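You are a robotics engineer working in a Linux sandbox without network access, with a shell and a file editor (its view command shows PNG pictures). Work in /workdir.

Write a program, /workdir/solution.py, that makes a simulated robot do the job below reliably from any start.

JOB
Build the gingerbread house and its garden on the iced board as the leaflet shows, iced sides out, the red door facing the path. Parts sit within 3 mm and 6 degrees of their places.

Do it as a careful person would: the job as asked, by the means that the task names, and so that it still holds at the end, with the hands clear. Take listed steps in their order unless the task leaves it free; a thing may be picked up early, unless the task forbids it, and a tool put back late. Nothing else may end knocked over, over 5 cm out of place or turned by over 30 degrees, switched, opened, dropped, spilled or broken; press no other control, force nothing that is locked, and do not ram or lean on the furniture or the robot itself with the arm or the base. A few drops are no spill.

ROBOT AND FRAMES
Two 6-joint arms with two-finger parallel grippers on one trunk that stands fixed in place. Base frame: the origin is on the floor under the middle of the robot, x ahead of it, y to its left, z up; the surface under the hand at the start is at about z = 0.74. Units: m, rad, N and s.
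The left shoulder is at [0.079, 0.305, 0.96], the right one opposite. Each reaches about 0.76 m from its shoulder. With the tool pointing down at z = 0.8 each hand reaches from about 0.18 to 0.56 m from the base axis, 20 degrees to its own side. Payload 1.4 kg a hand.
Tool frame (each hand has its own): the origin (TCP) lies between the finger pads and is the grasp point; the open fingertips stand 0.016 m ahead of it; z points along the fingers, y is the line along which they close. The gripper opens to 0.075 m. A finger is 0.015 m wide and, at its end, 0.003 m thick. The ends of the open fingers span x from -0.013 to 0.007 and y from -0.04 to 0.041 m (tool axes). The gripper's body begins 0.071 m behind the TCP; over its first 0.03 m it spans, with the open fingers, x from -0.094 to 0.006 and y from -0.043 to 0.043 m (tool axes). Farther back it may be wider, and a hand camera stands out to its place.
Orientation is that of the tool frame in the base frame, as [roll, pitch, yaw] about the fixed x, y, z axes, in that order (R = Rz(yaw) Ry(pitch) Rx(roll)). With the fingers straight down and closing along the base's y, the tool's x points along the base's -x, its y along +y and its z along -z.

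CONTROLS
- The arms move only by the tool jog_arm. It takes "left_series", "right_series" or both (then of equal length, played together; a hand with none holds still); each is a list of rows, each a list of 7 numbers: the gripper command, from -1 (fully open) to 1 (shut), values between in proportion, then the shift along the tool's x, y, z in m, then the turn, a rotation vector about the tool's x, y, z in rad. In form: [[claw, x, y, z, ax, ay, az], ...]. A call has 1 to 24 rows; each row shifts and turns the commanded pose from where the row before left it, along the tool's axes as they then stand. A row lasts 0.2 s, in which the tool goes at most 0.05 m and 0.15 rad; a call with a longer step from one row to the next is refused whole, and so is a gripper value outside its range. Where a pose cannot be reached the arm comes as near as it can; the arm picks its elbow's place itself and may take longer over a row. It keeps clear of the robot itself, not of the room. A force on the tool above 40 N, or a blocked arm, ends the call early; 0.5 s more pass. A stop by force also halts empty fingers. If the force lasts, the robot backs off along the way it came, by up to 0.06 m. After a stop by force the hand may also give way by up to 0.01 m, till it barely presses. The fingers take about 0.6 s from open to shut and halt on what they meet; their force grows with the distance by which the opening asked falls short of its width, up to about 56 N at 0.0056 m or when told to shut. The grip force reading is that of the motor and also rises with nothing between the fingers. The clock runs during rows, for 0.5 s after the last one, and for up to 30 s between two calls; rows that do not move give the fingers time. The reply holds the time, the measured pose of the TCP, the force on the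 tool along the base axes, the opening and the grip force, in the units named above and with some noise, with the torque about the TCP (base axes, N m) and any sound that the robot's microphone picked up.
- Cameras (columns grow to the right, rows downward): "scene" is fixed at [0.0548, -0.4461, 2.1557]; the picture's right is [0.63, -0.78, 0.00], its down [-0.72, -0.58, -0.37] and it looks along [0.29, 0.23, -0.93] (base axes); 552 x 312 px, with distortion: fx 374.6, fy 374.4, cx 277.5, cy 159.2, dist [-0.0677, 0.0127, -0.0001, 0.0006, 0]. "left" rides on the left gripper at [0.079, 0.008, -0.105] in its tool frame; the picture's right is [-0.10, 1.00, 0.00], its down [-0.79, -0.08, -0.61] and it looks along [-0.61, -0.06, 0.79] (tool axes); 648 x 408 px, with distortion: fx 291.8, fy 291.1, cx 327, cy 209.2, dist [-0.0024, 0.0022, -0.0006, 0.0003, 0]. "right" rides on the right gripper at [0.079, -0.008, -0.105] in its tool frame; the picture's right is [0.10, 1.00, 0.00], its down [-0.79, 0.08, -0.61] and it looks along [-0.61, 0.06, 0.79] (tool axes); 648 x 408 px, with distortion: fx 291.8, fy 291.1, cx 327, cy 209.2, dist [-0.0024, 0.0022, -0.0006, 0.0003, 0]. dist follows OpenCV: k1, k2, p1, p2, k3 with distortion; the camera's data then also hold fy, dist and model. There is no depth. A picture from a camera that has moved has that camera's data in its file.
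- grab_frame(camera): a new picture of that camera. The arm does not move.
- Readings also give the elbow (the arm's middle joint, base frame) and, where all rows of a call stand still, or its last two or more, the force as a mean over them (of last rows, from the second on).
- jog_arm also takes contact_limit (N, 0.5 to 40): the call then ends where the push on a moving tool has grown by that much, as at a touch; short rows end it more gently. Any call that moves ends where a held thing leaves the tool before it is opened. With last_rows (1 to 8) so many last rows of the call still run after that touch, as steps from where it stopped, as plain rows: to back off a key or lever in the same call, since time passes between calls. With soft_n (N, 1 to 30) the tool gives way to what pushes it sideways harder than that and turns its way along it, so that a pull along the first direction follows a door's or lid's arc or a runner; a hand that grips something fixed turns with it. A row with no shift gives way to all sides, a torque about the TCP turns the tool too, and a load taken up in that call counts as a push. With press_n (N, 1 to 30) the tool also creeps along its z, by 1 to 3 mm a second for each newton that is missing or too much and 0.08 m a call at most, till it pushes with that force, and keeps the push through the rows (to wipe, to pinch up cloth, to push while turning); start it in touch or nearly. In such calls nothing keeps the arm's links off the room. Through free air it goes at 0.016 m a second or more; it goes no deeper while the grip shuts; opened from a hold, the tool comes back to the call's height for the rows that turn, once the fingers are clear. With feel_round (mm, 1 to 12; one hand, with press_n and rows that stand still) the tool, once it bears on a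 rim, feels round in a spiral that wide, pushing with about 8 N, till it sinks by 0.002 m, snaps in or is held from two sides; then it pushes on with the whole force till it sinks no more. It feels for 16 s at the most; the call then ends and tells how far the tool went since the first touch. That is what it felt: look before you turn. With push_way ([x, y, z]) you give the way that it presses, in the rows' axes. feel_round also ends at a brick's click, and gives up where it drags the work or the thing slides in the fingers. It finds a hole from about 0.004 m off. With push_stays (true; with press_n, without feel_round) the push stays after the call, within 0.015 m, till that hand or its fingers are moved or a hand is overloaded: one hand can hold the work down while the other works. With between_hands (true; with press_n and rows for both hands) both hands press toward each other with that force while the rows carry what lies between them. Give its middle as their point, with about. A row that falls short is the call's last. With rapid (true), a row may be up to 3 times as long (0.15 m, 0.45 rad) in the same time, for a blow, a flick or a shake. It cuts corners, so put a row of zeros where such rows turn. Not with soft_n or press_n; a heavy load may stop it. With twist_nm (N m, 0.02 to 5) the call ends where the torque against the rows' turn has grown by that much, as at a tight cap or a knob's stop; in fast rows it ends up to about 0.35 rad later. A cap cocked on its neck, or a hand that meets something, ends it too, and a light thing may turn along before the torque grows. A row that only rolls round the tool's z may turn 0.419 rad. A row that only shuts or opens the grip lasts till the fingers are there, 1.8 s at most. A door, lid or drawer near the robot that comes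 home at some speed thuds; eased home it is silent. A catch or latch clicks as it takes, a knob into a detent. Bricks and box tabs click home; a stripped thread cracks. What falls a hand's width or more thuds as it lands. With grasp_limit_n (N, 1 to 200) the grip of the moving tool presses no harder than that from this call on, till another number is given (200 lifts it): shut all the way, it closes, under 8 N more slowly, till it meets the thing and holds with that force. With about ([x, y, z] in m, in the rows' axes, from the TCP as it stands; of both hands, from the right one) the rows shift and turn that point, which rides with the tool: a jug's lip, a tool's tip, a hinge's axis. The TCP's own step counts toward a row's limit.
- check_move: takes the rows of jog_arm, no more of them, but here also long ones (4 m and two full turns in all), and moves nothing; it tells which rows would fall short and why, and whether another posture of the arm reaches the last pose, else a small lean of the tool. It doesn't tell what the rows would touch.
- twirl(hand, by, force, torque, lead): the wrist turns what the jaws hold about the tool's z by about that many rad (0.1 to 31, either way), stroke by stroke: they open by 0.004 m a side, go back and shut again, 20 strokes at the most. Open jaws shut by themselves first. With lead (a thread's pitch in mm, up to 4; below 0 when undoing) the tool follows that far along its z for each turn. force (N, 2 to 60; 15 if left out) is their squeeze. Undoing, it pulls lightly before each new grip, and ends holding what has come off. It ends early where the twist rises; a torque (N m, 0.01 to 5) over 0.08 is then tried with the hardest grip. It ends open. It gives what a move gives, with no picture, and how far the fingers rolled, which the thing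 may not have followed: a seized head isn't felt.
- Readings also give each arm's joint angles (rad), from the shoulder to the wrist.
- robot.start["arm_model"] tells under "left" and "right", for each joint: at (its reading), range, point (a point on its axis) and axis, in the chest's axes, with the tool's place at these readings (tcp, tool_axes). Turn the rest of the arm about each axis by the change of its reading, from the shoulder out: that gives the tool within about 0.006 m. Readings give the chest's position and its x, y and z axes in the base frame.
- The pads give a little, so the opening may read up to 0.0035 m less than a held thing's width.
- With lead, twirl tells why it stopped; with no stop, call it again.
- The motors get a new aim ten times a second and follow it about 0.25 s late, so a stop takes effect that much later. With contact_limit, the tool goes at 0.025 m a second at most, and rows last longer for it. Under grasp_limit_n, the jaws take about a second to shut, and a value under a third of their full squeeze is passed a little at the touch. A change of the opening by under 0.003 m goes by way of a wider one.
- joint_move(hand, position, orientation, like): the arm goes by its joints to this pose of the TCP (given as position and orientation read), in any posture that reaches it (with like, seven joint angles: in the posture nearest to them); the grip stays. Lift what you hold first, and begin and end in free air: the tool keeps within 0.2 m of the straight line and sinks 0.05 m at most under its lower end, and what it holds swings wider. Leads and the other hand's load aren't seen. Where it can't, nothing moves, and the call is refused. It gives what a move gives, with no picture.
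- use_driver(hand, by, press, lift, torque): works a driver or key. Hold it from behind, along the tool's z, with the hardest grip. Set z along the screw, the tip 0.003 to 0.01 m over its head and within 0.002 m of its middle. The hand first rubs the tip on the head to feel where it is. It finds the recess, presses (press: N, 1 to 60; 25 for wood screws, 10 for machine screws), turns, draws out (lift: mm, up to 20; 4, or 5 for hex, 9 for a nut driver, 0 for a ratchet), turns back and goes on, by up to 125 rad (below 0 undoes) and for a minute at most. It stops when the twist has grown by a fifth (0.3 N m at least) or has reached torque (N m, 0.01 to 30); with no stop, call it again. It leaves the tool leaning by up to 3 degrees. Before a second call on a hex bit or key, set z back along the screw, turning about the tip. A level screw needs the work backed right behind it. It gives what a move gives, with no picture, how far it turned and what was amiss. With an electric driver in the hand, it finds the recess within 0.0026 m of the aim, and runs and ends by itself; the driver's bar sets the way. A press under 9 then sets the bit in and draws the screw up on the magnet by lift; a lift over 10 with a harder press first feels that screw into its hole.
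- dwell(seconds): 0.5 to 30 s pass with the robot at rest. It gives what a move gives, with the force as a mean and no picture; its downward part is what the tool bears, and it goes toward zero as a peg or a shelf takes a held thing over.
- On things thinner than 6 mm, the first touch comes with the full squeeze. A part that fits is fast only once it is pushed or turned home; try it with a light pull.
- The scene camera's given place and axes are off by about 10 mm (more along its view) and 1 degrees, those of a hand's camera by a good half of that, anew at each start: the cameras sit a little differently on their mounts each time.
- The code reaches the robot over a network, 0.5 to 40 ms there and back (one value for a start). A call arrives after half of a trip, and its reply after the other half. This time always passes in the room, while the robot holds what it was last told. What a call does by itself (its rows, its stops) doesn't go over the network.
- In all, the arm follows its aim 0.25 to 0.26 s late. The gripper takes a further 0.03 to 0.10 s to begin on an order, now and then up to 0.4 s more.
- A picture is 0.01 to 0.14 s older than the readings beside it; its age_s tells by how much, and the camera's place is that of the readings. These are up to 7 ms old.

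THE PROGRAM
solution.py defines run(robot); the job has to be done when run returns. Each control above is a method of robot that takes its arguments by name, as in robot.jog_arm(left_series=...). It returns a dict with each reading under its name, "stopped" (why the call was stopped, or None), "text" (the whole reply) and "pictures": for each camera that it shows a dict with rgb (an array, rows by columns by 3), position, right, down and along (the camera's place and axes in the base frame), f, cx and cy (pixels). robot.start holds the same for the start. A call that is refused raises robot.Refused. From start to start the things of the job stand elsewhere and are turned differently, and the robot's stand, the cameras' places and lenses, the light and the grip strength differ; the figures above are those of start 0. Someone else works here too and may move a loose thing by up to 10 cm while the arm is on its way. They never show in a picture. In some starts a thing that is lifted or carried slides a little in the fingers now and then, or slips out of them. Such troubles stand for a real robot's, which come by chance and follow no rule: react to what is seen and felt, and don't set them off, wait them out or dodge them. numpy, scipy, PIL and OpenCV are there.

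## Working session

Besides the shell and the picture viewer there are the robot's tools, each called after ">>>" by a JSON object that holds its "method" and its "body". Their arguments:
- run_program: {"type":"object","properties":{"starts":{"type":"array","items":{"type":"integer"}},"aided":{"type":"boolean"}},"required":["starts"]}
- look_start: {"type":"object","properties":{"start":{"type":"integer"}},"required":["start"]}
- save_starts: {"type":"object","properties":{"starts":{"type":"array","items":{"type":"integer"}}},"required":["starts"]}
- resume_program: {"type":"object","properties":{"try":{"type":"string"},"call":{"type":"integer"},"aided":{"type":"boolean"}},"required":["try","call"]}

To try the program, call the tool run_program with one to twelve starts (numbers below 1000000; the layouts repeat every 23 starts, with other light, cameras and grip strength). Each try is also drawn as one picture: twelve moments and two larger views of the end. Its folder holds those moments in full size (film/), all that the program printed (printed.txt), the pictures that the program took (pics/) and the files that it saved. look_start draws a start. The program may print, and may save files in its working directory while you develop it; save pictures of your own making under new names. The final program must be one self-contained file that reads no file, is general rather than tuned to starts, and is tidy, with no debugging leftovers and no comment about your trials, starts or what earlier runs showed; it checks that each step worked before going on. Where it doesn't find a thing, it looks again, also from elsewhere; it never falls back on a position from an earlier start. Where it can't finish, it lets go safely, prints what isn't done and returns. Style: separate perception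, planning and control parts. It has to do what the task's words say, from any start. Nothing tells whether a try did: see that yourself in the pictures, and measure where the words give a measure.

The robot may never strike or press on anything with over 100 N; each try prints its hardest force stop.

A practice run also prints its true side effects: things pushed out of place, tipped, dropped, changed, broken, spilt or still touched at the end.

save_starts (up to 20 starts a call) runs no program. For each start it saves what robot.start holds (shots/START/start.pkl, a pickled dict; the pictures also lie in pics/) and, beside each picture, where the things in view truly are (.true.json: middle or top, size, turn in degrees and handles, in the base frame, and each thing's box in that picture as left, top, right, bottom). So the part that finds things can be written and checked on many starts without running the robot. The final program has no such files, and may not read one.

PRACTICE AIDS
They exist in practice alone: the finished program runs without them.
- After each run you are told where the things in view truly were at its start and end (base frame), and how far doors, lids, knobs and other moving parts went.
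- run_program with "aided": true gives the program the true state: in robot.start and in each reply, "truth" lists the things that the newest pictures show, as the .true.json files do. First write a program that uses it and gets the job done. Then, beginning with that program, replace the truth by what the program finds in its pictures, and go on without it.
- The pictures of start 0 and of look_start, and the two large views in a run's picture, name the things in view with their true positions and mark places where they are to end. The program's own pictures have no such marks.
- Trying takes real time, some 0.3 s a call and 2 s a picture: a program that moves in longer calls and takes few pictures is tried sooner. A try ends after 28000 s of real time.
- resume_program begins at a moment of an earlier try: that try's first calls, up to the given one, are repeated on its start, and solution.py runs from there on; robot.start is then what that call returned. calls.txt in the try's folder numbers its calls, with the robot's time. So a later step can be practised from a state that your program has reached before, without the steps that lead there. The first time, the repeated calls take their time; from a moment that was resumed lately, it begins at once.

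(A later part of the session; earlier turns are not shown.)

```bash
cd /workdir; cat src/40_vision.py
```

```text
# ============================================================================
# Perception: draw the model, and move it until its edges meet the picture's
# ============================================================================

NEAR = 0.01
HIDDEN = list(PAINT).index("hidden")
TABLE = list(PAINT).index("table")
COLOURS = np.array(list(PAINT.values()), np.float32)


def spread(counts):
    """For runs of the given lengths: each item's run, and its place in it."""
    run = np.repeat(np.arange(len(counts)), counts)
    return run, np.arange(len(run)) - (np.cumsum(counts) - counts)[run]


def clip_near(starts, ends, owners):
    """Cut the faces' edges off at the camera's near plane."""
    keep = (starts[:, 2] > NEAR) | (ends[:, 2] > NEAR)
    starts, ends, owners = starts[keep], ends[keep], owners[keep]
    swap = (starts[:, 2] <= NEAR)[:, None]
    starts, ends = np.where(swap, ends, starts), np.where(swap, starts, ends)
    cut = np.flatnonzero(ends[:, 2] <= NEAR)
    if len(cut) == 0:
        return starts, ends, owners
    a, b = starts[cut], ends[cut]
    ends[cut] = a + (b - a) * ((NEAR - a[:, 2]) / (b[:, 2] - a[:, 2]))[:, None]
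    anchor = np.zeros((owners.max() + 1, 3))
    anchor[owners[cut]] = ends[cut]
    return np.r_[starts, ends[cut]], np.r_[ends, anchor[owners[cut]]], np.r_[owners, owners[cut]]


def rasterise(starts, ends, owners, planes, lens, size):
    """Index of the nearest face at each pixel; face 0 is the backdrop."""
    width, height = size
    starts, ends, owners = clip_near(starts, ends, owners)
    a, b = (p[:, :2] / p[:, 2:] * lens[:2] + lens[2:] for p in (starts, ends))
    top = np.clip(np.ceil(np.minimum(a[:, 1], b[:, 1])), 0, height).astype(int)
    bottom = np.clip(np.ceil(np.maximum(a[:, 1], b[:, 1])), 0, height).astype(int)
    edge, step = spread(bottom - top)
    row, a, b = top[edge] + step, a[edge], b[edge]
    cross = a[:, 0] + (row - a[:, 1]) / (b[:, 1] - a[:, 1]) * (b[:, 0] - a[:, 0])
    column = np.clip(np.ceil(cross), 0, width).astype(np.int64)
    order = np.sort((owners[edge].astype(np.int64) << 24) | (row << 12) | column)
    face, row, left = order[::2] >> 24, (order[::2] >> 12) & 4095, order[::2] & 4095
    length = (order[1::2] & 4095) - left
    plane = planes[face]
    nearness = (plane[:, 0] * (left - lens[2]) / lens[0]
                + plane[:, 1] * (row - lens[3]) / lens[1] + plane[:, 2])
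    first = ((np.clip(nearness, 0, 200) * 2 ** 30).astype(np.int64) << 16) | face
    slope = (np.clip(plane[:, 0] / lens[0], -200, 200) * 2 ** 30).astype(np.int64) << 16
    before = np.cumsum(length) - length
    count = np.arange(length.sum())
    keys = np.repeat(first - slope * before, length) + np.repeat(slope, length) * count
    buffer = np.zeros(width * height, np.int64)
    np.maximum.at(buffer, np.repeat(row * width + left - before, length) + count, keys)
    return (buffer & 65535).astype(np.int32).reshape(height, width)


def scaled_lens(lens, scale):
    return np.r_[lens[:2] * scale, (lens[2:] + 0.5) * scale - 0.5]


class Drawing:
    """The bodies as a camera would see them, drawn at twice the resolution."""

    def __init__(self, view, shrink):
        to_camera = inverse(view.camera.pose)
        self.lens = scaled_lens(view.lens, 1 / shrink)
        self.size = (view.size[0] // shrink, view.size[1] // shrink)
        up = to_camera[:3, 2]
        planes = [[up / (up @ apply(to_camera, (0, 0, TABLE_Z)))]]
        paints, bodies, rises = [[TABLE]], [[-1]], [[1.0]]
        starts, ends, owners, total = [], [], [], 1
        for index, body in enumerate(view.bodies):
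            shape, pose = body.shape, to_camera @ body.pose
            normals = shape.normals @ pose[:3, :3].T
            reach = np.sum(normals * apply(pose, shape.centres), axis=1)
            shown = (reach < -1e-5)[shape.owners]
            starts.append(apply(pose, shape.starts[shown]))
            ends.append(apply(pose, shape.ends[shown]))
            owners.append(shape.owners[shown] + total)
            planes.append(normals / np.minimum(reach, -1e-5)[:, None])
            paints.append(shape.paints)
            bodies.append(np.full(len(reach), index))
            rises.append(normals @ up)
            total += len(reach)
        self.planes, self.paints, self.bodies, self.rises = map(
            np.concatenate, (planes, paints, bodies, rises))
        self.faces = rasterise(
            *map(np.concatenate, (starts, ends, owners)), self.planes,
            scaled_lens(self.lens, 2), (2 * self.size[0], 2 * self.size[1]))

    def paint(self, photo, learn):
        """Colour the faces; with learn, as their insides look in the photo."""
        light = np.interp(self.rises, (-1, 0, 1), (0.35, 0.62, 1.0))
        colours = COLOURS[self.paints] * light[:, None]
        if learn:
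            faces = self.faces.astype(np.float32)
            kernel = np.ones((7, 7), np.uint8)
            inside = (cv2.erode(faces, kernel) == cv2.dilate(faces, kernel))[::2, ::2]
            face, seen = self.faces[::2, ::2][inside], photo[inside]
            area = np.bincount(face, minlength=len(colours))[:, None]
            sums = np.stack([np.bincount(face, seen[:, c], len(colours)) for c in range(3)], 1)
            weight = np.sqrt(area) * (self.paints != HIDDEN)[:, None]
            gain = (((sums / np.maximum(area, 1) * weight).sum(axis=0) + 1)
                    / ((colours * weight).sum(axis=0) + 1))
            self.gain = np.clip(gain, 0.5, 1.6)
            colours = colours * self.gain
            trust = np.where(np.abs(sums - area * colours).max(axis=1, keepdims=True)
                             < 90 * area, 1.0, 0.0)
            colours = (sums * trust + 4 * colours) / (area * trust + 4)
        picture = colours.astype(np.float32)[self.faces]
        return cv2.resize(picture, self.size, interpolation=cv2.INTER_AREA)

    def rays(self):
        """Each pixel's line of sight, and the inverse depth of what it meets."""
        grid = np.stack(np.meshgrid(*map(np.arange, self.size)), axis=-1) - 0.25
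        rays = np.dstack([(grid - self.lens[2:]) / self.lens[:2], np.ones(grid.shape[:2])])
        return rays, np.sum(rays * self.planes[self.faces[::2, ::2]], axis=2)

    def nearest_face(self, pixels, normals):
        """The face in front at each edge pixel, and its point in the camera's axes."""
        rays = np.c_[(pixels - self.lens[2:]) / self.lens[:2], np.ones(len(pixels))]
        best, face = np.full(len(pixels), 0.2), np.zeros(len(pixels), int)
        for side in (-1.0, 0.0, 1.0):
            fine = np.rint((pixels + side * normals) * 2 + 0.5).astype(int)
            here = self.faces[fine[:, 1], fine[:, 0]]
            nearness = np.sum(self.planes[here] * (rays + np.c_[
                side * normals / self.lens[:2], np.zeros(len(pixels))]), axis=1)
            closer = (nearness > best) & (here > 0)
            best, face = np.where(closer, nearness, best), np.where(closer, here, face)
        return face, rays / best[:, None]


class View:
    """A picture freed of distortion, with its camera and the bodies it may show."""

    def __init__(self, picture, camera, bodies):
        self.camera, self.bodies = camera, list(bodies)
        self.lens = np.array([picture["f"], picture.get("fy", picture["f"]),
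                              picture["cx"], picture["cy"]], float)
        fx, fy, cx, cy = self.lens
        matrix = np.array([[fx, 0, cx], [0, fy, cy], [0, 0, 1]])
        rgb = np.asarray(picture["rgb"], np.float32)
        self.size = (rgb.shape[1], rgb.shape[0])
        maps = cv2.initUndistortRectifyMap(
            matrix, np.asarray(picture.get("dist", np.zeros(5)), float), None, matrix,
            self.size, cv2.CV_32FC1)
        self.photo = cv2.remap(rgb, *maps, cv2.INTER_CUBIC, borderMode=cv2.BORDER_REPLICATE)

    def but(self, **changes):
        view = copy.copy(self)
        vars(view).update(changes)
        return view

    def shrunk(self, shrink):
        size = (self.size[0] // shrink, self.size[1] // shrink)
        return cv2.resize(self.photo[:size[1] * shrink, :size[0] * shrink], size,
                          interpolation=cv2.INTER_AREA)

    def project(self, points):
        seen = apply(inverse(self.camera.pose), points)
        return seen[..., :2] / np.maximum(seen[..., 2:], NEAR) * self.lens[:2] + self.lens[2:]


def edge_pixels(picture, allowed):
    """Ridge pixels of the colour gradient, thinned out, with their normals."""
    gx, gy = (cv2.Sobel(picture, cv2.CV_32F, dx, 1 - dx, scale=0.125) for dx in (1, 0))
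    xx, xy, yy = (cv2.transform(g, np.ones((1, 3))) for g in (gx * gx, gx * gy, gy * gy))
    strength = np.sqrt(xx + yy)
    rows, columns = np.nonzero((strength > 7) & allowed)
    xx, xy, yy = (cv2.blur(g, (3, 3))[rows, columns] for g in (xx, xy, yy))
    angle = 0.5 * np.arctan2(2 * xy, xx - yy)
    normals = np.c_[np.cos(angle), np.sin(angle)]
    dx, dy = np.rint(normals).astype(int).T
    here = strength[rows, columns]
    keep = ((here >= strength[rows + dy, columns + dx]) & (here > strength[rows - dy, columns - dx])
            & (np.hypot(xx - yy, 2 * xy) > 0.6 * (xx + yy)))
    rows, columns, normals = rows[keep], columns[keep], normals[keep]
    pick = np.unique((rows // 3) * 1000 + columns // 3, return_index=True)[1]
    return np.c_[columns[pick], rows[pick]].astype(float), normals[pick]


def unshaded(picture):
    """Shadows change brightness but not hue, so brightness is made to count less."""
    return cv2.transform(np.log(np.maximum(picture, 0) + 30), 260 * (np.eye(3) - 0.2))


def slopes(picture, pixels, normals, reach):
    """Colour gradient along each normal, in steps of half a pixel."""
    along = np.arange(-2 * reach - 1, 2 * reach + 2) / 2
    total = 0
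    for side in (-0.8, 0.8):
        base = pixels + side * normals[:, ::-1] * (1, -1)
        grid = (base[:, None] + along[None, :, None] * normals[:, None]).astype(np.float32)
        total = total + cv2.remap(picture, grid, None, cv2.INTER_LINEAR,
                                  borderMode=cv2.BORDER_REPLICATE)
    return (total[:, 2:] - total[:, :-2]) / 2


class Edges:
    """Model edges in one view, each with its likeness to the photo along its normal."""

    WINDOW = 3

    def __init__(self, view, wanted, shrink, reach=0, learn=False):
        drawing, photo = Drawing(view, shrink), view.shrunk(shrink) if reach else None
        model = cv2.GaussianBlur(drawing.paint(photo, learn), (0, 0), 0.9)
        is_wanted = np.array([body in wanted for body in view.bodies] + [False])
        coarse = drawing.faces[::2, ::2]
        allowed = cv2.dilate(is_wanted[drawing.bodies][coarse].astype(np.uint8), np.ones((3, 3))) > 0
        allowed &= cv2.dilate((drawing.paints == HIDDEN)[coarse].astype(np.uint8), np.ones((7, 7))) == 0
        allowed[:4], allowed[-4:], allowed[:, :4], allowed[:, -4:] = False, False, False, False
        pixels, normals = edge_pixels(model, allowed)
        face, points = drawing.nearest_face(pixels, normals)
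        keep = is_wanted[drawing.bodies[face]]
        self.view, self.shrink, self.reach, self.lens = view, shrink, reach, drawing.lens
        self.pixels, self.normals, self.points = pixels[keep], normals[keep], points[keep]
        self.bodies = drawing.bodies[face[keep]]
        self.likeness = np.zeros((0, 4 * reach + 1))
        if len(self.pixels) and reach:
            self.likeness = self.compare(unshaded(model), unshaded(cv2.GaussianBlur(photo, (0, 0), 0.6)))

    def compare(self, model, photo):
        pattern = slopes(model, self.pixels, self.normals, self.WINDOW)
        seen = slopes(photo, self.pixels, self.normals, self.WINDOW + self.reach)
        taper = np.hanning(pattern.shape[1] + 4)[2:-2].astype(np.float32)
        windows = np.lib.stride_tricks.sliding_window_view
        product = np.einsum("nsck,nkc->ns", windows(seen, len(taper), axis=1),
                            pattern * taper[:, None])
        own = (np.sum(pattern ** 2, axis=2) @ taper)[:, None]
        other = windows(np.sum(seen ** 2, axis=2), len(taper), axis=1) @ taper
        return product / np.sqrt(own * (other + 0.06 * own + 20) + 1e-6)

    def pull(self, pose):
        """Shift of each edge along its normal, if it were nudged along with this frame."""
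        x, y, z = self.points.T
        nx, ny = (self.normals * self.lens[:2]).T
        to_frame = inverse(pose) @ self.view.camera.pose
        force = np.c_[nx / z, ny / z, -(nx * x + ny * y) / z ** 2] @ to_frame[:3, :3].T
        return np.c_[force, np.cross(apply(to_frame, self.points), force)]

    def jacobian(self, free):
        """Shift of each edge along its normal for a nudge of each free body."""
        columns = []
        for body in free:
            carried = np.array([other.rides_on(body) for other in self.view.bodies], float)
            sign = carried[self.bodies] - self.view.camera.rides_on(body)
            columns.append(self.pull(body.pose) * sign[:, None])
        return np.hstack(columns)

    def information(self, bodies, pose):
        """What the edges of these bodies tell about a nudge of them all."""
        rows = (self.pull(pose) * np.sqrt(self.worth())[:, None])[self.of(bodies)]
        return rows.T @ rows

    def of(self, bodies):
        return np.array([body in bodies for body in self.view.bodies])[self.bodies]

    def worth(self):
        """Each edge's weight; the many edges of one body share their errors."""
        return 2.0 / (1 + np.bincount(self.bodies)[self.bodies] / 40)

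    def found(self):
        middle = 2 * self.reach
        return self.likeness[:, middle - 2:middle + 3].max(axis=1) > 0.7


class Belief:
    """The joint uncertainty of all that is estimated; each thing holds its own mean."""

    def __init__(self):
        self.slots = {}
        self.covariance = np.zeros((0, 0))

    def rows(self, things):
        return np.concatenate([self.slots[thing] for thing in things])

    def about(self, things):
        rows = self.rows(things)
        return self.covariance[np.ix_(rows, rows)]

    def doubt(self, thing, sigma, pivot=None):
        """Forget what was learnt of a thing and give it this uncertainty."""
        if thing not in self.slots:
            self.slots[thing] = len(self.covariance) + np.arange(len(sigma))
            self.covariance = np.pad(self.covariance, (0, len(sigma)))
        self.covariance[self.slots[thing]] = self.covariance[:, self.slots[thing]] = 0
        self.loosen(thing, sigma, pivot)

    def loosen(self, thing, sigma, pivot=None):
        """Add uncertainty, in the thing's own axes or in those of a pivot's pose."""
        rows, root = self.slots[thing], np.diag(sigma)
        if pivot is not None:
            local = inverse(thing.pose) @ pivot
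            axes = local[:3, :3]
            root = np.block([[axes, np.cross(local[:3, 3], axes.T).T], [0 * axes, axes]]) @ root
        self.covariance[np.ix_(rows, rows)] += root @ root.T

    def predict(self, thing, sources, gain, noise):
< truncated lines 303-315 >
...s():
            thing.move(gain[rows] @ step)


def best_guess(merit, jacobian, centre, covariance, reach):
    """Among draws from the prior, the nudge that puts most edges on their like."""
    rng = np.random.default_rng(0)
    root = np.linalg.cholesky(covariance)
    root = root @ np.linalg.svd(jacobian @ root, full_matrices=False)[2][:7].T
    soft = cv2.GaussianBlur(cv2.dilate(merit.astype(np.float32), np.ones((1, 3))), (9, 1), 1.6)
    soft = np.pad(soft - 0.7 * soft.mean(axis=1, keepdims=True), ((0, 0), (1, 1)))
    rows = np.arange(len(merit))[:, None]
    best = np.zeros(root.shape[1])
    for scale in (1.0, 1.0, 1.0, 0.5, 0.3, 0.15):
        draws = best + scale * rng.standard_normal((300, len(best)))
        draws[0] = best
        moves = (jacobian @ centre)[:, None] + (jacobian @ root) @ draws.T
        index = np.clip(np.rint(2 * (moves + reach)).astype(int) + 1, 0, soft.shape[1] - 1)
        best = draws[np.argmax(soft[rows, index].sum(axis=0) - 0.5 * np.sum(draws ** 2, axis=1))]
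    return centre + root @ best


def solve_step(edge_sets, free, centre, covariance, search):
    """One nudge of all free bodies; returns it with its covariance."""
    information = np.linalg.inv(covariance)
    jacobian = np.vstack([edges.jacobian(free) for edges in edge_sets])
    likeness = np.vstack([edges.likeness for edges in edge_sets])
    worth = np.concatenate([edges.worth() for edges in edge_sets])
    if len(likeness) < 5:
        return centre, covariance
    reach = edge_sets[0].reach
    merit = np.clip(likeness, 0, 1) ** 3
    step = best_guess(merit, jacobian, centre, covariance, reach) if search else 0 * centre
    before, here, after = likeness[:, :-2], likeness[:, 1:-1], likeness[:, 2:]
    peak = np.where((here > before) & (here >= after) & (here > 0.5), merit[:, 1:-1], 0)
    place = (np.arange(1, likeness.shape[1] - 1) - 2 * reach
             + 0.5 * (after - before) / np.maximum(2 * here - before - after, 1e-6)) / 2
    rows = np.arange(len(likeness))
    for width in (3.0, 2.2, 1.6, 1.2, 1.0, 0.8, 0.8):
        miss = place - (jacobian @ step)[:, None]
        weights = peak / (1 + (miss / width) ** 2) ** 2
        choice = weights.argmax(axis=1)
        weight = weights[rows, choice] * worth
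        hessian = information + (jacobian * weight[:, None]).T @ jacobian
        step = np.linalg.solve(hessian, information @ centre
                               + jacobian.T @ (weight * np.where(weight > 0, place[rows, choice], 0)))
    return step, np.linalg.inv(hessian)


def uncertain(belief, views, wanted):
    """The estimated bodies on which the wanted ones' places in the views depend."""
    ends = list(wanted) + [view.camera for view in views]
    return [thing for thing in belief.slots if any(end.rides_on(thing) for end in ends)]


# Stages of a fit: shrink factor, reach in pixels, search, learn the colours.
ROUGH = ((4, 12, True, False), (2, 6, False, False), (1, 4, False, True), (1, 3, False, True))
NORMAL = ((2, 8, True, False), (1, 4, False, True), (1, 3, False, True))
FINE = ((1, 6, True, True), (1, 3, False, True))


class Fit:
    """The poses at which the wanted bodies match all the views; accept() adopts them."""

    def __init__(self, belief, views, wanted, stages=NORMAL):
        self.belief, self.views = belief, views
        self.free = uncertain(belief, views, wanted)
        means = [body.local for body in self.free]
        for shrink, reach, search, learn in stages:
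            self.edges = [Edges(view, wanted, shrink, reach, learn) for view in views]
            centre = np.concatenate([offset(b.local, mean) for b, mean in zip(self.free, means)])
            step, self.covariance = solve_step(
                self.edges, self.free, centre, belief.about(self.free), search)
            for body, part in zip(self.free, step.reshape(-1, 6)):
                body.move(part)
        self.step = np.concatenate([offset(mean, b.local) for b, mean in zip(self.free, means)])
        for body, mean in zip(self.free, means):
            body.local = mean

    def accept(self):
        self.belief.update(self.free, self.step, self.covariance)

    def agreement(self, bodies):
        """Number of the bodies' edges in sight, and the share of them that was found.

        A hand's own camera sees its load only edge-on, so another view counts first."""
        found = [edges.found()[edges.of(bodies)] for edges in self.edges]
        fair = [part for part, view in zip(found, self.views)
                if not all(body.parent is view.camera.parent for body in bodies)]
        found = np.concatenate(fair if sum(map(len, fair)) >= 40 else found)
        return len(found), found.sum() / max(len(found), 1)

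    def merit(self, bodies):
        count, found = self.agreement(bodies)
        return count * (found - 0.4)


def hues(colours, brightness=0.1):
    red, green, blue = np.moveaxis(np.log(np.maximum(colours, 0) + 25), -1, 0)
    return np.stack([red - green, blue - green, brightness * (red + green)], axis=-1).astype(np.float32)


class Ground:
    """A view spread out over the table, for finding things that lie anywhere on it."""

    LOW, HIGH = np.array([0.1, -0.8]), np.array([0.95, 0.8])

    def __init__(self, view, cell):
        self.view, self.cell = view, cell
        grid = self.grid(self.LOW, self.HIGH)
        pixels = view.project(grid).astype(np.float32)
        free = (Drawing(view, 1).faces[::2, ::2] == 0).astype(np.uint8)
        self.valid = cv2.remap(cv2.erode(free, np.ones((5, 5))), pixels, None,
                               cv2.INTER_NEAREST).astype(np.float32)
        colours = self.features(view.photo, pixels)
        greens = colours[(self.valid > 0) & (colours[..., 0] < -0.12)]
        table = np.median(greens, axis=0) if len(greens) else 0
        self.colours = (colours - table).astype(np.float32) * self.valid[..., None]

    def grid(self, low, high):
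        x, y = np.meshgrid(*(np.arange(a, b, self.cell) for a, b in zip(low, high)))
        return np.stack([x, y, np.full(x.shape, TABLE_Z + 0.015)], axis=-1)

    @staticmethod
    def features(picture, pixels):
        flat = cv2.remap(picture, pixels, None, cv2.INTER_LINEAR, borderMode=cv2.BORDER_REPLICATE)
        return hues(cv2.GaussianBlur(flat, (0, 0), 1.0), 0.2)

    def likeness(self, body, members, radius):
        """For each cell, how like the body in its present turn the things there are."""
        middle, eye = body.pose[:3, 3], self.view.camera.pose[:3, 3]
        along = (middle - eye) / norm(middle - eye)
        right = np.cross(along, (0.01, 0, 1))
        right /= norm(right)
        camera = Body("", local=frame(eye, np.c_[right, np.cross(along, right), along]))
        focus = 45 * norm(middle - eye) / radius
        view = self.view.but(camera=camera, bodies=members, size=(128, 128),
                             lens=np.array([focus, focus, 64, 64]))
        drawing = Drawing(view, 1)
        half = int(radius / self.cell)
        pixels = view.project(self.grid(middle[:2] - half * self.cell,
                                        middle[:2] + (half + 0.5) * self.cell)).astype(np.float32)
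        pattern = self.features(drawing.paint(None, False), pixels)
        pattern -= self.features(np.tile(COLOURS[TABLE], (2, 2, 1)), pixels)
        shape = cv2.remap((drawing.faces[::2, ::2] > 0).astype(np.uint8), pixels, None, cv2.INTER_NEAREST)
        mask = cv2.dilate(shape, np.ones((9, 9))).astype(np.float32)

        def overlap(field, kernel):
            return cv2.filter2D(field, -1, kernel.astype(np.float32), borderType=cv2.BORDER_CONSTANT)

        own = np.sum(pattern ** 2, axis=2)
        product = sum(overlap(self.colours[..., c], pattern[..., c]) for c in range(3))
        return 2 * product / (overlap(np.sum(self.colours ** 2, axis=2), mask)
                              + 0.8 * overlap(self.valid, own) + 0.2 * own.sum() + 1e-6)

    def peaks(self, body, members, radius, yaws, count, within=np.inf):
        """The likeliest poses of the body, turned by one of the yaws and shifted."""
        home, scores = body.local, []
        for yaw in yaws:
            body.local = frame(home[:3, 3], rot((0, 0, yaw)) @ home[:3, :3])
            scores.append(self.likeness(body, members, radius))
        body.local = home
        cells = self.grid(self.LOW, self.HIGH)[..., :2]
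        best = np.where(np.linalg.norm(cells - home[:2, 3], axis=2) < within, np.max(scores, axis=0), 0)
        found = []
        for _ in range(count):
            cell = np.unravel_index(best.argmax(), best.shape)
            yaw = yaws[np.argmax([score[cell] for score in scores])]
            found.append((best[cell], frame(np.r_[cells[cell], home[2, 3]], rot((0, 0, yaw)) @ home[:3, :3])))
            best[np.linalg.norm(cells - cells[cell], axis=2) < 0.6 * radius] = 0
        return found

    def candidates(self, body, members, radius, yaws):
        """Search all the table, then again near each find, from where it looks different."""
        home, found = body.local, []
        for _, pose in self.peaks(body, members, radius, yaws[::2], 3):
            body.local = frame(pose[:3, 3], home[:3, :3])
            found += self.peaks(body, members, radius, yaws, 1, 0.6 * radius)
        body.local = home
        return sorted(found, key=lambda find: -find[0])


@functools.lru_cache(maxsize=None)
def patches(shape):
    """Small patches all over a shape: their middles, their normals times area, their hues."""
    extent, parts = np.ptp(shape.corners, axis=0), []
    cell = min(np.sqrt(extent[0] * extent[2] / 130), 0.006)
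    size = 4 * int(extent.max() / cell + 3)
    for axes in [turn(x=k * 90 * DEG) for k in range(4)] + [turn(y=k * 90 * DEG) for k in (-1, 1)]:
        camera = Body("", local=shifts(shape.middle) @ axes @ shift(z=-2.0))
        drawing = Drawing(types.SimpleNamespace(
            camera=camera, bodies=[Body("", shape)], size=(size, size),
            lens=np.array([8 / cell, 8 / cell, size / 2, size / 2])), 1)
        (rays, nearness), faces = drawing.rays(), drawing.faces[::2, ::2]
        solid = (faces > 0)[..., None]
        fields = np.dstack([rays / np.maximum(nearness, 0.1)[..., None], COLOURS[drawing.paints[faces]], solid])
        sums = (fields * solid).reshape(size // 4, 4, size // 4, 4, 7).mean(axis=(1, 3)).reshape(-1, 7)
        sums = sums[sums[:, 6] > 0.3]
        means = sums / sums[:, 6:]
        parts.append(np.c_[apply(camera.pose, means[:, :3]), np.outer(sums[:, 6], -axes[:3, 2]) * cell ** 2,
                           hues(0.65 * means[:, 3:6])])
    return np.split(np.concatenate(parts).astype(np.float32), 3, axis=1)


class Surprise:
    """What a view shows that the model does not explain, for finding a piece by its colours."""

    SPREAD = 0.16

    def __init__(self, view, piece):
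        view = view.but(bodies=[body for body in view.bodies if body is not piece])
        drawing, photo = Drawing(view, 2), view.shrunk(2)
        model = drawing.paint(photo, True)
        seen, expected = (hues(cv2.GaussianBlur(p, (0, 0), 1.0) / drawing.gain) for p in (photo, model))
        surprise = cv2.erode(self.distance(seen, expected).clip(0, 2.5), np.ones((3, 3)))
        self.rays, nearness = drawing.rays()
        self.fields = np.dstack([seen, surprise, nearness]).astype(np.float32)
        self.to_camera, self.lens = inverse(view.camera.pose), drawing.lens.astype(np.float32)

    def distance(self, hue, other):
        return np.sum((hue - other) ** 2, axis=-1) / self.SPREAD ** 2

    def at(self, points):
        """Hue and surprise at points in the camera's axes, and whether they are in sight."""
        depth = np.maximum(points[..., 2], NEAR)
        u, v = ((points[..., k] / depth * self.lens[k] + self.lens[2 + k] + 0.5).astype(np.int32) for k in (0, 1))
        height, width = self.fields.shape[:2]
        fields = self.fields[v.clip(0, height - 1), u.clip(0, width - 1)]
        in_sight = (u >= 0) & (u < width) & (v >= 0) & (v < height) & (fields[..., 4] * (depth - 0.006) < 1)
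        return fields[..., :3], fields[..., 3], in_sight & (depth > 0.04)

    def blobs(self, shape, count=2):
        """Points on the known things, behind the largest surprises in the colours of a piece."""
        hue, surprise, nearness = np.split(self.fields, (3, 4), axis=2)
        points = apply(inverse(self.to_camera), self.rays / np.maximum(nearness, 0.8))
        on_table = np.all((points > np.r_[Ground.LOW, 0.7]) & (points < np.r_[Ground.HIGH, 0.9]), axis=2)
        unlike = np.min([self.distance(hue, own) for own in patches(shape)[2][::8]], axis=0)
        weights = (on_table * np.maximum(surprise[..., 0] - unlike - 0.7, 0))
        chosen = np.flatnonzero(weights)
        if len(chosen) == 0:
            return []
        points, weights = points.reshape(-1, 3)[chosen], (weights / nearness[..., 0] ** 2).ravel()[chosen]
        seeds, radius, found = points[::len(points) // 300 + 1], 0.5 * np.ptp(shape.corners, axis=0).max(), []
        near = np.linalg.norm(seeds[:, None] - points, axis=2) < radius
        while len(found) < count and weights.any():
            members = near[np.argmax(near @ weights)]
            found.append(np.average(points[members], axis=0, weights=weights[members] + 1e-9))
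            weights = weights * ~members
        return found

    def score(self, shape, poses):
        """For each pose, how much of the surprise a piece there would explain."""
        middles, areas, own = patches(shape)
        poses, scores = (self.to_camera @ poses).astype(np.float32), []
        areas = areas * np.sum(poses[0, :3, 3] ** 2)
        for part in np.array_split(poses, len(poses) // 300 + 1):
            axes = part[:, :3, :3].transpose(0, 2, 1)
            points = middles @ axes + part[:, None, :3, 3]
            facing = np.maximum(-np.sum((areas @ axes) * points, axis=2), 0) / np.sum(points ** 2, axis=2) ** 1.5
            hue, surprise, in_sight = self.at(points)
            scores.append(np.sum(facing * in_sight * (surprise - self.distance(hue, own).clip(0, 4)), axis=1))
        return np.concatenate(scores)


def hunt(surprises, shape, poses, pivot, sigma, count=3):
    """The few poses, near the given ones, at which a piece best explains the surprises."""
    rng = np.random.default_rng(0)
    for scale, keep in ((1.0, 24), (0.6, 12), (0.35, 6), (0.2, count), (0, count)):
        scores = sum(surprise.score(shape, poses) for surprise in surprises)
        corners, best = poses[:, :3, :3] @ shape.corners.T + poses[:, :3, 3:], []
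        while len(best) < keep and np.isfinite(scores).any():
            best.append(scores.argmax())
            scores[np.abs(corners - corners[best[-1]]).max(axis=(1, 2)) < 0.008] = -np.inf
        if scale:
            steps = np.r_[np.zeros((1, 6)), scale * sigma * rng.standard_normal((60, 6))]
            poses = np.concatenate([pivot @ nudges(steps) @ inverse(pivot) @ pose for pose in poses[best]])
    return poses[best]
```

```bash
cd /workdir; cat src/50_arm.py src/55_world.py
```

```text
# ============================================================================
# The arms: kinematics, and where they truly are for what they read
# ============================================================================

SIDES = {"left": 1, "right": -1}
JOINT_LOW = np.array([-2.58, -1.535, 0.035, -1.535, 0.035, -2.059])
JOINT_HIGH = np.array([3.019, 2.059, 3.054, 1.535, 3.106, 2.059])
UPPER_ARM, FOREARM, FOREARM_BEND = 0.264, np.hypot(0.245, 0.06), np.arctan2(0.06, 0.245)
FULL_OPENING = 0.075
PALM, FINGERS = palm_shape(), [finger_shape(1), finger_shape(-1)]
LINKS = [hidden_box((-35, -40, -35), (35, 40, 299)), hidden_box((-35, -35, 5), (275, 35, 95)),
         hidden_box((-31, -35, -40), (105, 35, 80))]
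WRIST = hidden_box((-119, -75, -260), (31, 75, -130))  # in the tool's axes, however the wrist is bent


def link_frames(joints, side):
    """Frames of upper arm, forearm, wrist and tool, from the arm's foot."""
    q = np.moveaxis(np.asarray(joints, float), -1, 0)
    upper = turns(2, -side * q[0]) @ shift(x=0.02) @ turns(1, q[1])
    fore = upper @ shift(z=UPPER_ARM) @ turns(1, q[2] - np.pi / 2)
    wrist = fore @ shift(0.245, 0, 0.06) @ turns(1, q[3])
    tool = (wrist @ shift(x=0.074) @ turns(2, side * (q[4] - np.pi / 2)) @ turns(0, -side * q[5])
            @ (shift(0.1663, 0, -0.044) @ turn(y=np.pi / 2)))
    return upper, fore, wrist, tool


def joint_angles(tools, side):
    """Inverse of link_frames; beyond reach the elbow comes out straight."""
    x, z = tools[..., :3, 0], tools[..., :3, 2]
    wrist = tools[..., :3, 3] - 0.1663 * z - 0.044 * x
    swing = np.arctan2(wrist[..., 1], wrist[..., 0])
    cos, sin = np.cos(swing), np.sin(swing)
    x, z = ((cos * v[..., 0] + sin * v[..., 1], cos * v[..., 1] - sin * v[..., 0], v[..., 2])
            for v in (x, z))
    pitch, yaw = np.arctan2(-z[2], z[0]), np.arcsin(np.clip(z[1], -1, 1))
    cos, sin = np.cos(pitch), np.sin(pitch)
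    out = np.hypot(wrist[..., 0], wrist[..., 1]) - 0.02 - 0.074 * cos
    up = wrist[..., 2] + 0.074 * sin
    bend = np.arccos(np.clip((out ** 2 + up ** 2 - UPPER_ARM ** 2 - FOREARM ** 2)
                             / (2 * UPPER_ARM * FOREARM), -1, 1))
    shoulder = np.arctan2(out, up) - np.arctan2(FOREARM * np.sin(bend),
                                                UPPER_ARM + FOREARM * np.cos(bend))
    elbow = bend + FOREARM_BEND
    roll = np.arctan2(x[1] * np.cos(yaw) - (cos * x[0] - sin * x[2]) * np.sin(yaw),
                      -sin * x[0] - cos * x[2])
    return np.stack([-side * swing, shoulder, elbow, pitch - shoulder - elbow + np.pi / 2,
                     np.pi / 2 + side * yaw, -side * roll], axis=-1)


def margin(joints):
    """How far the joints are from their limits and from singular postures, in rad."""
    limits = np.minimum(joints - JOINT_LOW, JOINT_HIGH - joints).min(axis=-1)
    straight = 0.7 * (joints[..., 2] - FOREARM_BEND - 0.25)
    return np.minimum(np.minimum(limits, straight), 1.3 - np.abs(joints[..., 4] - np.pi / 2))


def finger_frames(opening):
    return [shifts(np.multiply.outer(0.5113 * opening, (0, side, 0))) for side in (1, -1)]


def hand_boxes(tools, opening):
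    fingers = zip(FINGERS, finger_frames(opening))
    return Boxes.join([PALM.boxes.at(tools)] + [f.boxes.at(tools @ at_) for f, at_ in fingers])


def read_tool(reading, name):
    rotation = Rotation.from_euler("xyz", reading[name + "_orientation"]).as_matrix()
    return frame(reading[name + "_position"], rotation)


def read_camera(picture):
    axes = np.array([picture["right"], picture["down"], picture["along"]], float).T
    return frame(picture["position"], orthonormal(axes))


class Flaws:
    """An arm's errors: the place of its foot, its joints' zeros and their backlash."""

    SIGMA = np.r_[[0.006] * 3, [0.02] * 3, 0.01, 0.025, 0.03, 0.04, 0.04, 0.04, [0.002] * 6]

    def __init__(self):
        self.values = np.r_[np.zeros(12), 0.002, np.zeros(5)]

    def move(self, step):
        self.values = self.values + step


class Arm:
    """One arm's readings, and the estimate of its true tool and camera."""

    BACKLASH = 0.003

    def __init__(self, name, start, belief):
        self.name, self.side, self.belief = name, SIDES[name], belief
        self.foot = shift(0.06, 0.3 * self.side, 0.96)
        read = read_tool(start, name)
        self.mount = inverse(read) @ read_camera(start["pictures"][name])
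        self.joints = self.read_joints(read)
        self.slack_side = np.zeros(6)
        self.flaws = Flaws()
        self.tool = Body(name + " hand", PALM, local=read)
        self.camera = Body(name + " camera", parent=self.tool, local=self.mount)
        self.fingers = [Body(name + " finger", shape, self.tool) for shape in FINGERS]
        self.links = [Body(name + " link", shape) for shape in LINKS]
        self.sight = View(start["pictures"][name], self.camera, [])
        self.held = None
        belief.doubt(self.flaws, Flaws.SIGMA)
        belief.doubt(self.camera, (0.003, 0.003, 0.005, 0.007, 0.007, 0.007))
        belief.doubt(self.tool, np.zeros(6))
        self.follow(read, memory=0.0)
        self.take_reading(start)

    def read_joints(self, read):
        return joint_angles(inverse(self.foot) @ read, self.side)

    def read_pose(self, joints):
        return self.foot @ link_frames(joints, self.side)[-1]

    def frames(self, joints, flaws=None):
        """True frames of the links at these joint readings."""
        flaws = self.flaws.values if flaws is None else flaws
        foot = self.foot @ nudge(flaws[:6])
        true = joints + flaws[6:12] - flaws[12:] * self.slack_side
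        return [foot @ link for link in link_frames(true, self.side)]

    def solve(self, tools):
        """Joint readings at which the tool is truly at these poses."""
        flaws = self.flaws.values
        true = joint_angles(inverse(self.foot @ nudge(flaws[:6])) @ tools, self.side)
        beyond = true[..., 2:3] <= FOREARM_BEND
        return np.where(beyond, true, true - flaws[6:12] + flaws[12:] * self.slack_side)

    def sensitivity(self):
        """The modelled tool pose, and how it changes with each flaw."""
        pose = self.frames(self.joints)[-1]
        others = [self.frames(self.joints, self.flaws.values + 1e-5 * e)[-1] for e in np.eye(18)]
        return pose, np.array([offset(pose, other) for other in others]).T / 1e-5

    def follow(self, read, memory=None):
        """Carry the estimate of the true tool over to a new reading."""
        joints = self.read_joints(read)
        change = joints - self.joints
        if memory is None:
            if np.abs(change).max() < 1e-5:
                return
            memory = np.exp(-np.abs(change).max() / 0.3)
        old_pose, old = self.sensitivity()
        self.joints = joints
        self.slack_side = np.clip(self.slack_side + change / self.BACKLASH, -1, 1)
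        pose, new = self.sensitivity()
        self.tool.local = pose @ nudge(memory * offset(old_pose, self.tool.local))
        by_joint = new[:, 6:12] * np.minimum(0.5 * np.abs(change), 0.0012)
        noise = by_joint @ by_joint.T + np.diag(
            (1 - memory ** 2) * np.repeat((0.001, 0.003), 3) ** 2 + np.repeat((1e-4, 4e-4), 3) ** 2)
        self.belief.predict(self.tool, [self.flaws, self.tool],
                            np.c_[new - memory * old, memory * np.eye(6)], noise)

    def take_reading(self, reading):
        self.follow(read_tool(reading, self.name))
        self.opening = reading[self.name + "_grip_width"]
        self.squeeze = reading[self.name + "_finger_force"]
        for finger, local in zip(self.fingers, finger_frames(self.opening)):
            finger.local = local

    def take_picture(self, picture):
        self.follow(read_camera(picture) @ inverse(self.mount))

    def bodies(self):
        for link, pose in zip(self.links, self.frames(self.joints)):
            link.local = pose
        return [self.tool] + self.fingers + self.links

    @contextlib.contextmanager
    def supposed(self, joints):
        """For a while, the arm counts as standing at these joint readings."""
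        before = self.joints, self.tool.local
        self.joints, self.tool.local = joints, self.frames(joints)[-1]
        try:
            yield
        finally:
            self.joints, self.tool.local = before

    def link_boxes(self, joints):
        return Boxes.join([link.boxes.at(pose) for link, pose in zip(LINKS, self.frames(joints))])

    def boxes(self, joints=None, opening=None, load=True):
        """The room that the arm and its load take at these joint readings."""
        joints = self.joints if joints is None else joints
        tools = self.frames(joints)[-1]
        parts = [self.link_boxes(joints), hand_boxes(tools, self.opening if opening is None else opening)]
        if load and self.held:
            parts.append(self.held.shape.boxes.at(tools @ self.held.local))
        return Boxes.join(parts)


# ============================================================================
# The world: what is believed to be where, and how pictures correct it
# ============================================================================

FACING = turn(z=-90 * DEG)
FURNITURE = Boxes(np.array([shift(0.6, 0, TABLE_Z - 0.2), shift(0.0, 0, 0.775), shift(0, 0, 1.3)]),
                  np.array([(0.7, 1.2, 0.2), (0.15, 0.42, 0.11), (0.06, 0.06, 0.5)]))
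ON_TABLE = np.array([0.05, 0.05, 0.0007, 0.002, 0.002, 0.12])
SEATED = np.array([0.0007, 0.0004, 0.0006, 0.012, 0.006, 0.008])
IN_HAND = np.array([0.002, 0.0008, 0.002, 0.025, 0.04, 0.025])    # in the tool's axes
CREEP = np.array([0.0006, 0.00015, 0.0006, 0.005, 0.02, 0.005])
SLIDE = np.array([0.009, 0.0005, 0.009, 0.02, 0.25, 0.02])
STRAY = np.array([0.005, 0.005, 0.005, 0.1, 0.1, 0.1])
TURNINGS = nudges(np.c_[np.zeros((700, 3)), Rotation.random(700, random_state=1).as_rotvec()])
UNSEEN = Boxes(shift(0.55, 0, 0.78)[None], np.array([(0.3, 0.75, 0.1)]))  # where things not yet found may be


class World:
    def __init__(self, start):
        self.belief = Belief()
        self.arms = [Arm(name, start, self.belief) for name in SIDES]
        self.overhead = Body("scene camera", local=read_camera(start["pictures"]["scene"]))
        self.belief.doubt(self.overhead, (0.008, 0.008, 0.015, 0.015, 0.015, 0.015))
        self.board = Body("board", board_shape(), local=shift(0.5, 0, BOARD_Z) @ FACING)
        self.leaflet = Body("leaflet", leaflet_shape(),
                            local=shift(0.7, 0, TABLE_Z) @ FACING @ turn(x=-27 * DEG))
        self.racks = [Body(name, rack_shape(name), local=shift(0.5, 0, RACK_Z) @ FACING) for name in RACKS]
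        self.pieces = [Body(kind, SHAPES[kind], rack, seat)
                       for rack in self.racks for kind, seat in RACKS[rack.name]]
        self.homes = {piece: (piece.parent, piece.local) for piece in self.pieces}
        self.places = leaflet_steps()
        self.unknown = [self.board, self.leaflet] + self.racks
        for piece in self.pieces:
            self.belief.doubt(piece, SEATED)

    def other(self, arm):
        return self.arms[arm is self.arms[0]]

    def on(self, support):
        """A thing and the pieces that it carries."""
        return [support] + [piece for piece in self.pieces if piece.parent is support]

    def things(self):
        return [body for body in [self.board, self.leaflet] + self.racks + self.pieces
                if not any(body.rides_on(missing) for missing in self.unknown)]

    def bodies(self):
        return self.things() + [body for arm in self.arms for body in arm.bodies()]

    def obstacles(self, without=()):
        """All that stands on the table."""
        held = [arm.held for arm in self.arms]
        boxes = [body.shape.boxes.at(body.pose) for body in self.things()
                 if body not in held and body not in without]
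        return Boxes.join([FURNITURE] + boxes + [UNSEEN] * any(
            body in self.unknown for body in [self.board] + self.racks))

    def lose(self, piece):
        piece.attach(None)
        if piece not in self.unknown:
            self.unknown.append(piece)
        for place in self.places:
            if place.piece is piece:
                place.piece = None


class Eyes:
    """Takes pictures and fits the world to them."""

    def __init__(self, robot, world):
        self.robot, self.world, self.belief = robot, world, world.belief

    def view(self, arm=None):
        name = arm.name if arm else "scene"
        picture = self.robot.grab_frame(camera=name)["pictures"][name]
        if arm:
            arm.take_picture(picture)
        return View(picture, arm.camera if arm else self.world.overhead, self.world.bodies())

    def fit(self, views, wanted, stages):
        return Fit(self.belief, [view.but(bodies=self.world.bodies()) for view in views], wanted, stages)

    def match(self, views, wanted, judged, stages, share=0.5, edges=25):
        """Fit the wanted bodies; adopt the result if the judged ones agree with the views."""
        fit = self.fit(views, wanted, stages)
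        count, found = fit.agreement(judged)
        if count >= edges and found >= share:
            fit.accept()
            return True
        return False

    def surprises(self, views, piece):
        return [Surprise(view.but(bodies=self.world.bodies()), piece) for view in views]

    def choose(self, views, piece, others, guesses, sigma, pivot, beat=0.0):
        """Adopt the best of the fits that start from these poses of a piece, if it is good."""
        home, covariance, merits = piece.local, self.belief.covariance.copy(), []
        for pose in guesses:
            piece.put(pose)
            self.belief.doubt(piece, sigma, pivot)
            merits.append(self.fit(views, [piece] + others, NORMAL).merit([piece]))
        if max(merits) > beat:
            piece.put(guesses[np.argmax(merits)])
            self.belief.doubt(piece, sigma, pivot)
            if self.match(views, [piece] + others, [piece], NORMAL):
                return True
        piece.local, self.belief.covariance = home, covariance
        return False

    def track(self, views, piece, others, stages):
        """Measure a held piece along with other bodies; it may have slid in the fingers."""
        tool = piece.parent
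        self.belief.loosen(piece, CREEP, tool.pose)
        plain = self.fit(views, [piece] + others, stages)
        count, found = plain.agreement([piece])
        if found < 0.8:
            slides = nudges(SLIDE * np.random.default_rng(0).standard_normal((2000, 6)))
            guesses = hunt(self.surprises(views, piece), piece.shape,
                           tool.pose @ slides @ piece.local, tool.pose, SLIDE / 4)
            if self.choose(views, piece, others, guesses, IN_HAND, tool.pose,
                           max(plain.merit([piece]) + 0.08 * count, 0)):
                return True
        if count >= 25 and found >= 0.5:
            plain.accept()
            return True
        return False

    def calibrate(self, arm, view):
        """Where the hand's camera sits, from the fingers that it sees."""
        return self.match([view], arm.fingers, arm.fingers, NORMAL)

    def find(self, view, body, share=0.45):
        """Search the table for the board, the leaflet or a rack."""
        world, home = self.world, body.local
        if body not in world.unknown:
            world.unknown.append(body)
        members = world.on(body)
        body.local = frame(home[:3, 3], rot((0, 0, -np.pi / 2 - heading(home))) @ home[:3, :3])
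        ground = Ground(view.but(bodies=world.bodies()), 0.005)
        radius = 0.36 if body is world.leaflet else 0.22
        world.unknown.remove(body)
        for likeness, pose in ground.candidates(body, members, radius, np.arange(-60, 61, 7.5) * DEG):
            body.local = pose
            self.belief.doubt(body, (0.05, 0.05, 0.02, 0.05, 0.1, 0.1) if body is world.leaflet else ON_TABLE)
            if likeness > 0.4 and self.match([view], members, members, ROUGH, share, 80):
                return True
        body.local = home
        world.unknown.append(body)
        return False

    def find_stray(self, views, piece):
        """Search the views for a piece that lies or leans somewhere."""
        world, shape, rng = self.world, piece.shape, np.random.default_rng(0)
        surprises = self.surprises(views, piece)
        rack, seat = world.homes[piece]
        flat = np.concatenate([turns(2, np.arange(0, 360, 10) * DEG) @ turn(x=k * 90 * DEG) for k in (-1, 1)])
        eye, was = views[0].camera.pose[:3, 3], piece.pose
        world.unknown.remove(piece)
        for spot in surprises[0].blobs(shape):
            upward = (eye - spot) / (eye - spot)[2]
            lying_ = spot + 0.004 * upward + rng.normal(0, (0.012, 0.012, 0.003), (50, 1, 3))
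            leaning = spot + rng.uniform(0, 0.05, (8, 700, 1)) * upward + rng.normal(0, 0.01, (8, 700, 3))
            guesses = [pose for middles, turnings in ((lying_, flat), (leaning, TURNINGS)) for pose in hunt(
                surprises, shape, (shifts(middles) @ turnings @ shifts(-shape.middle)).reshape(-1, 4, 4),
                shifts(spot), STRAY * 1.5)]
            if self.choose(views, piece, [], guesses + [rack.pose @ seat, was], STRAY, None, 15):
                return True
        world.unknown.append(piece)
        return False
```

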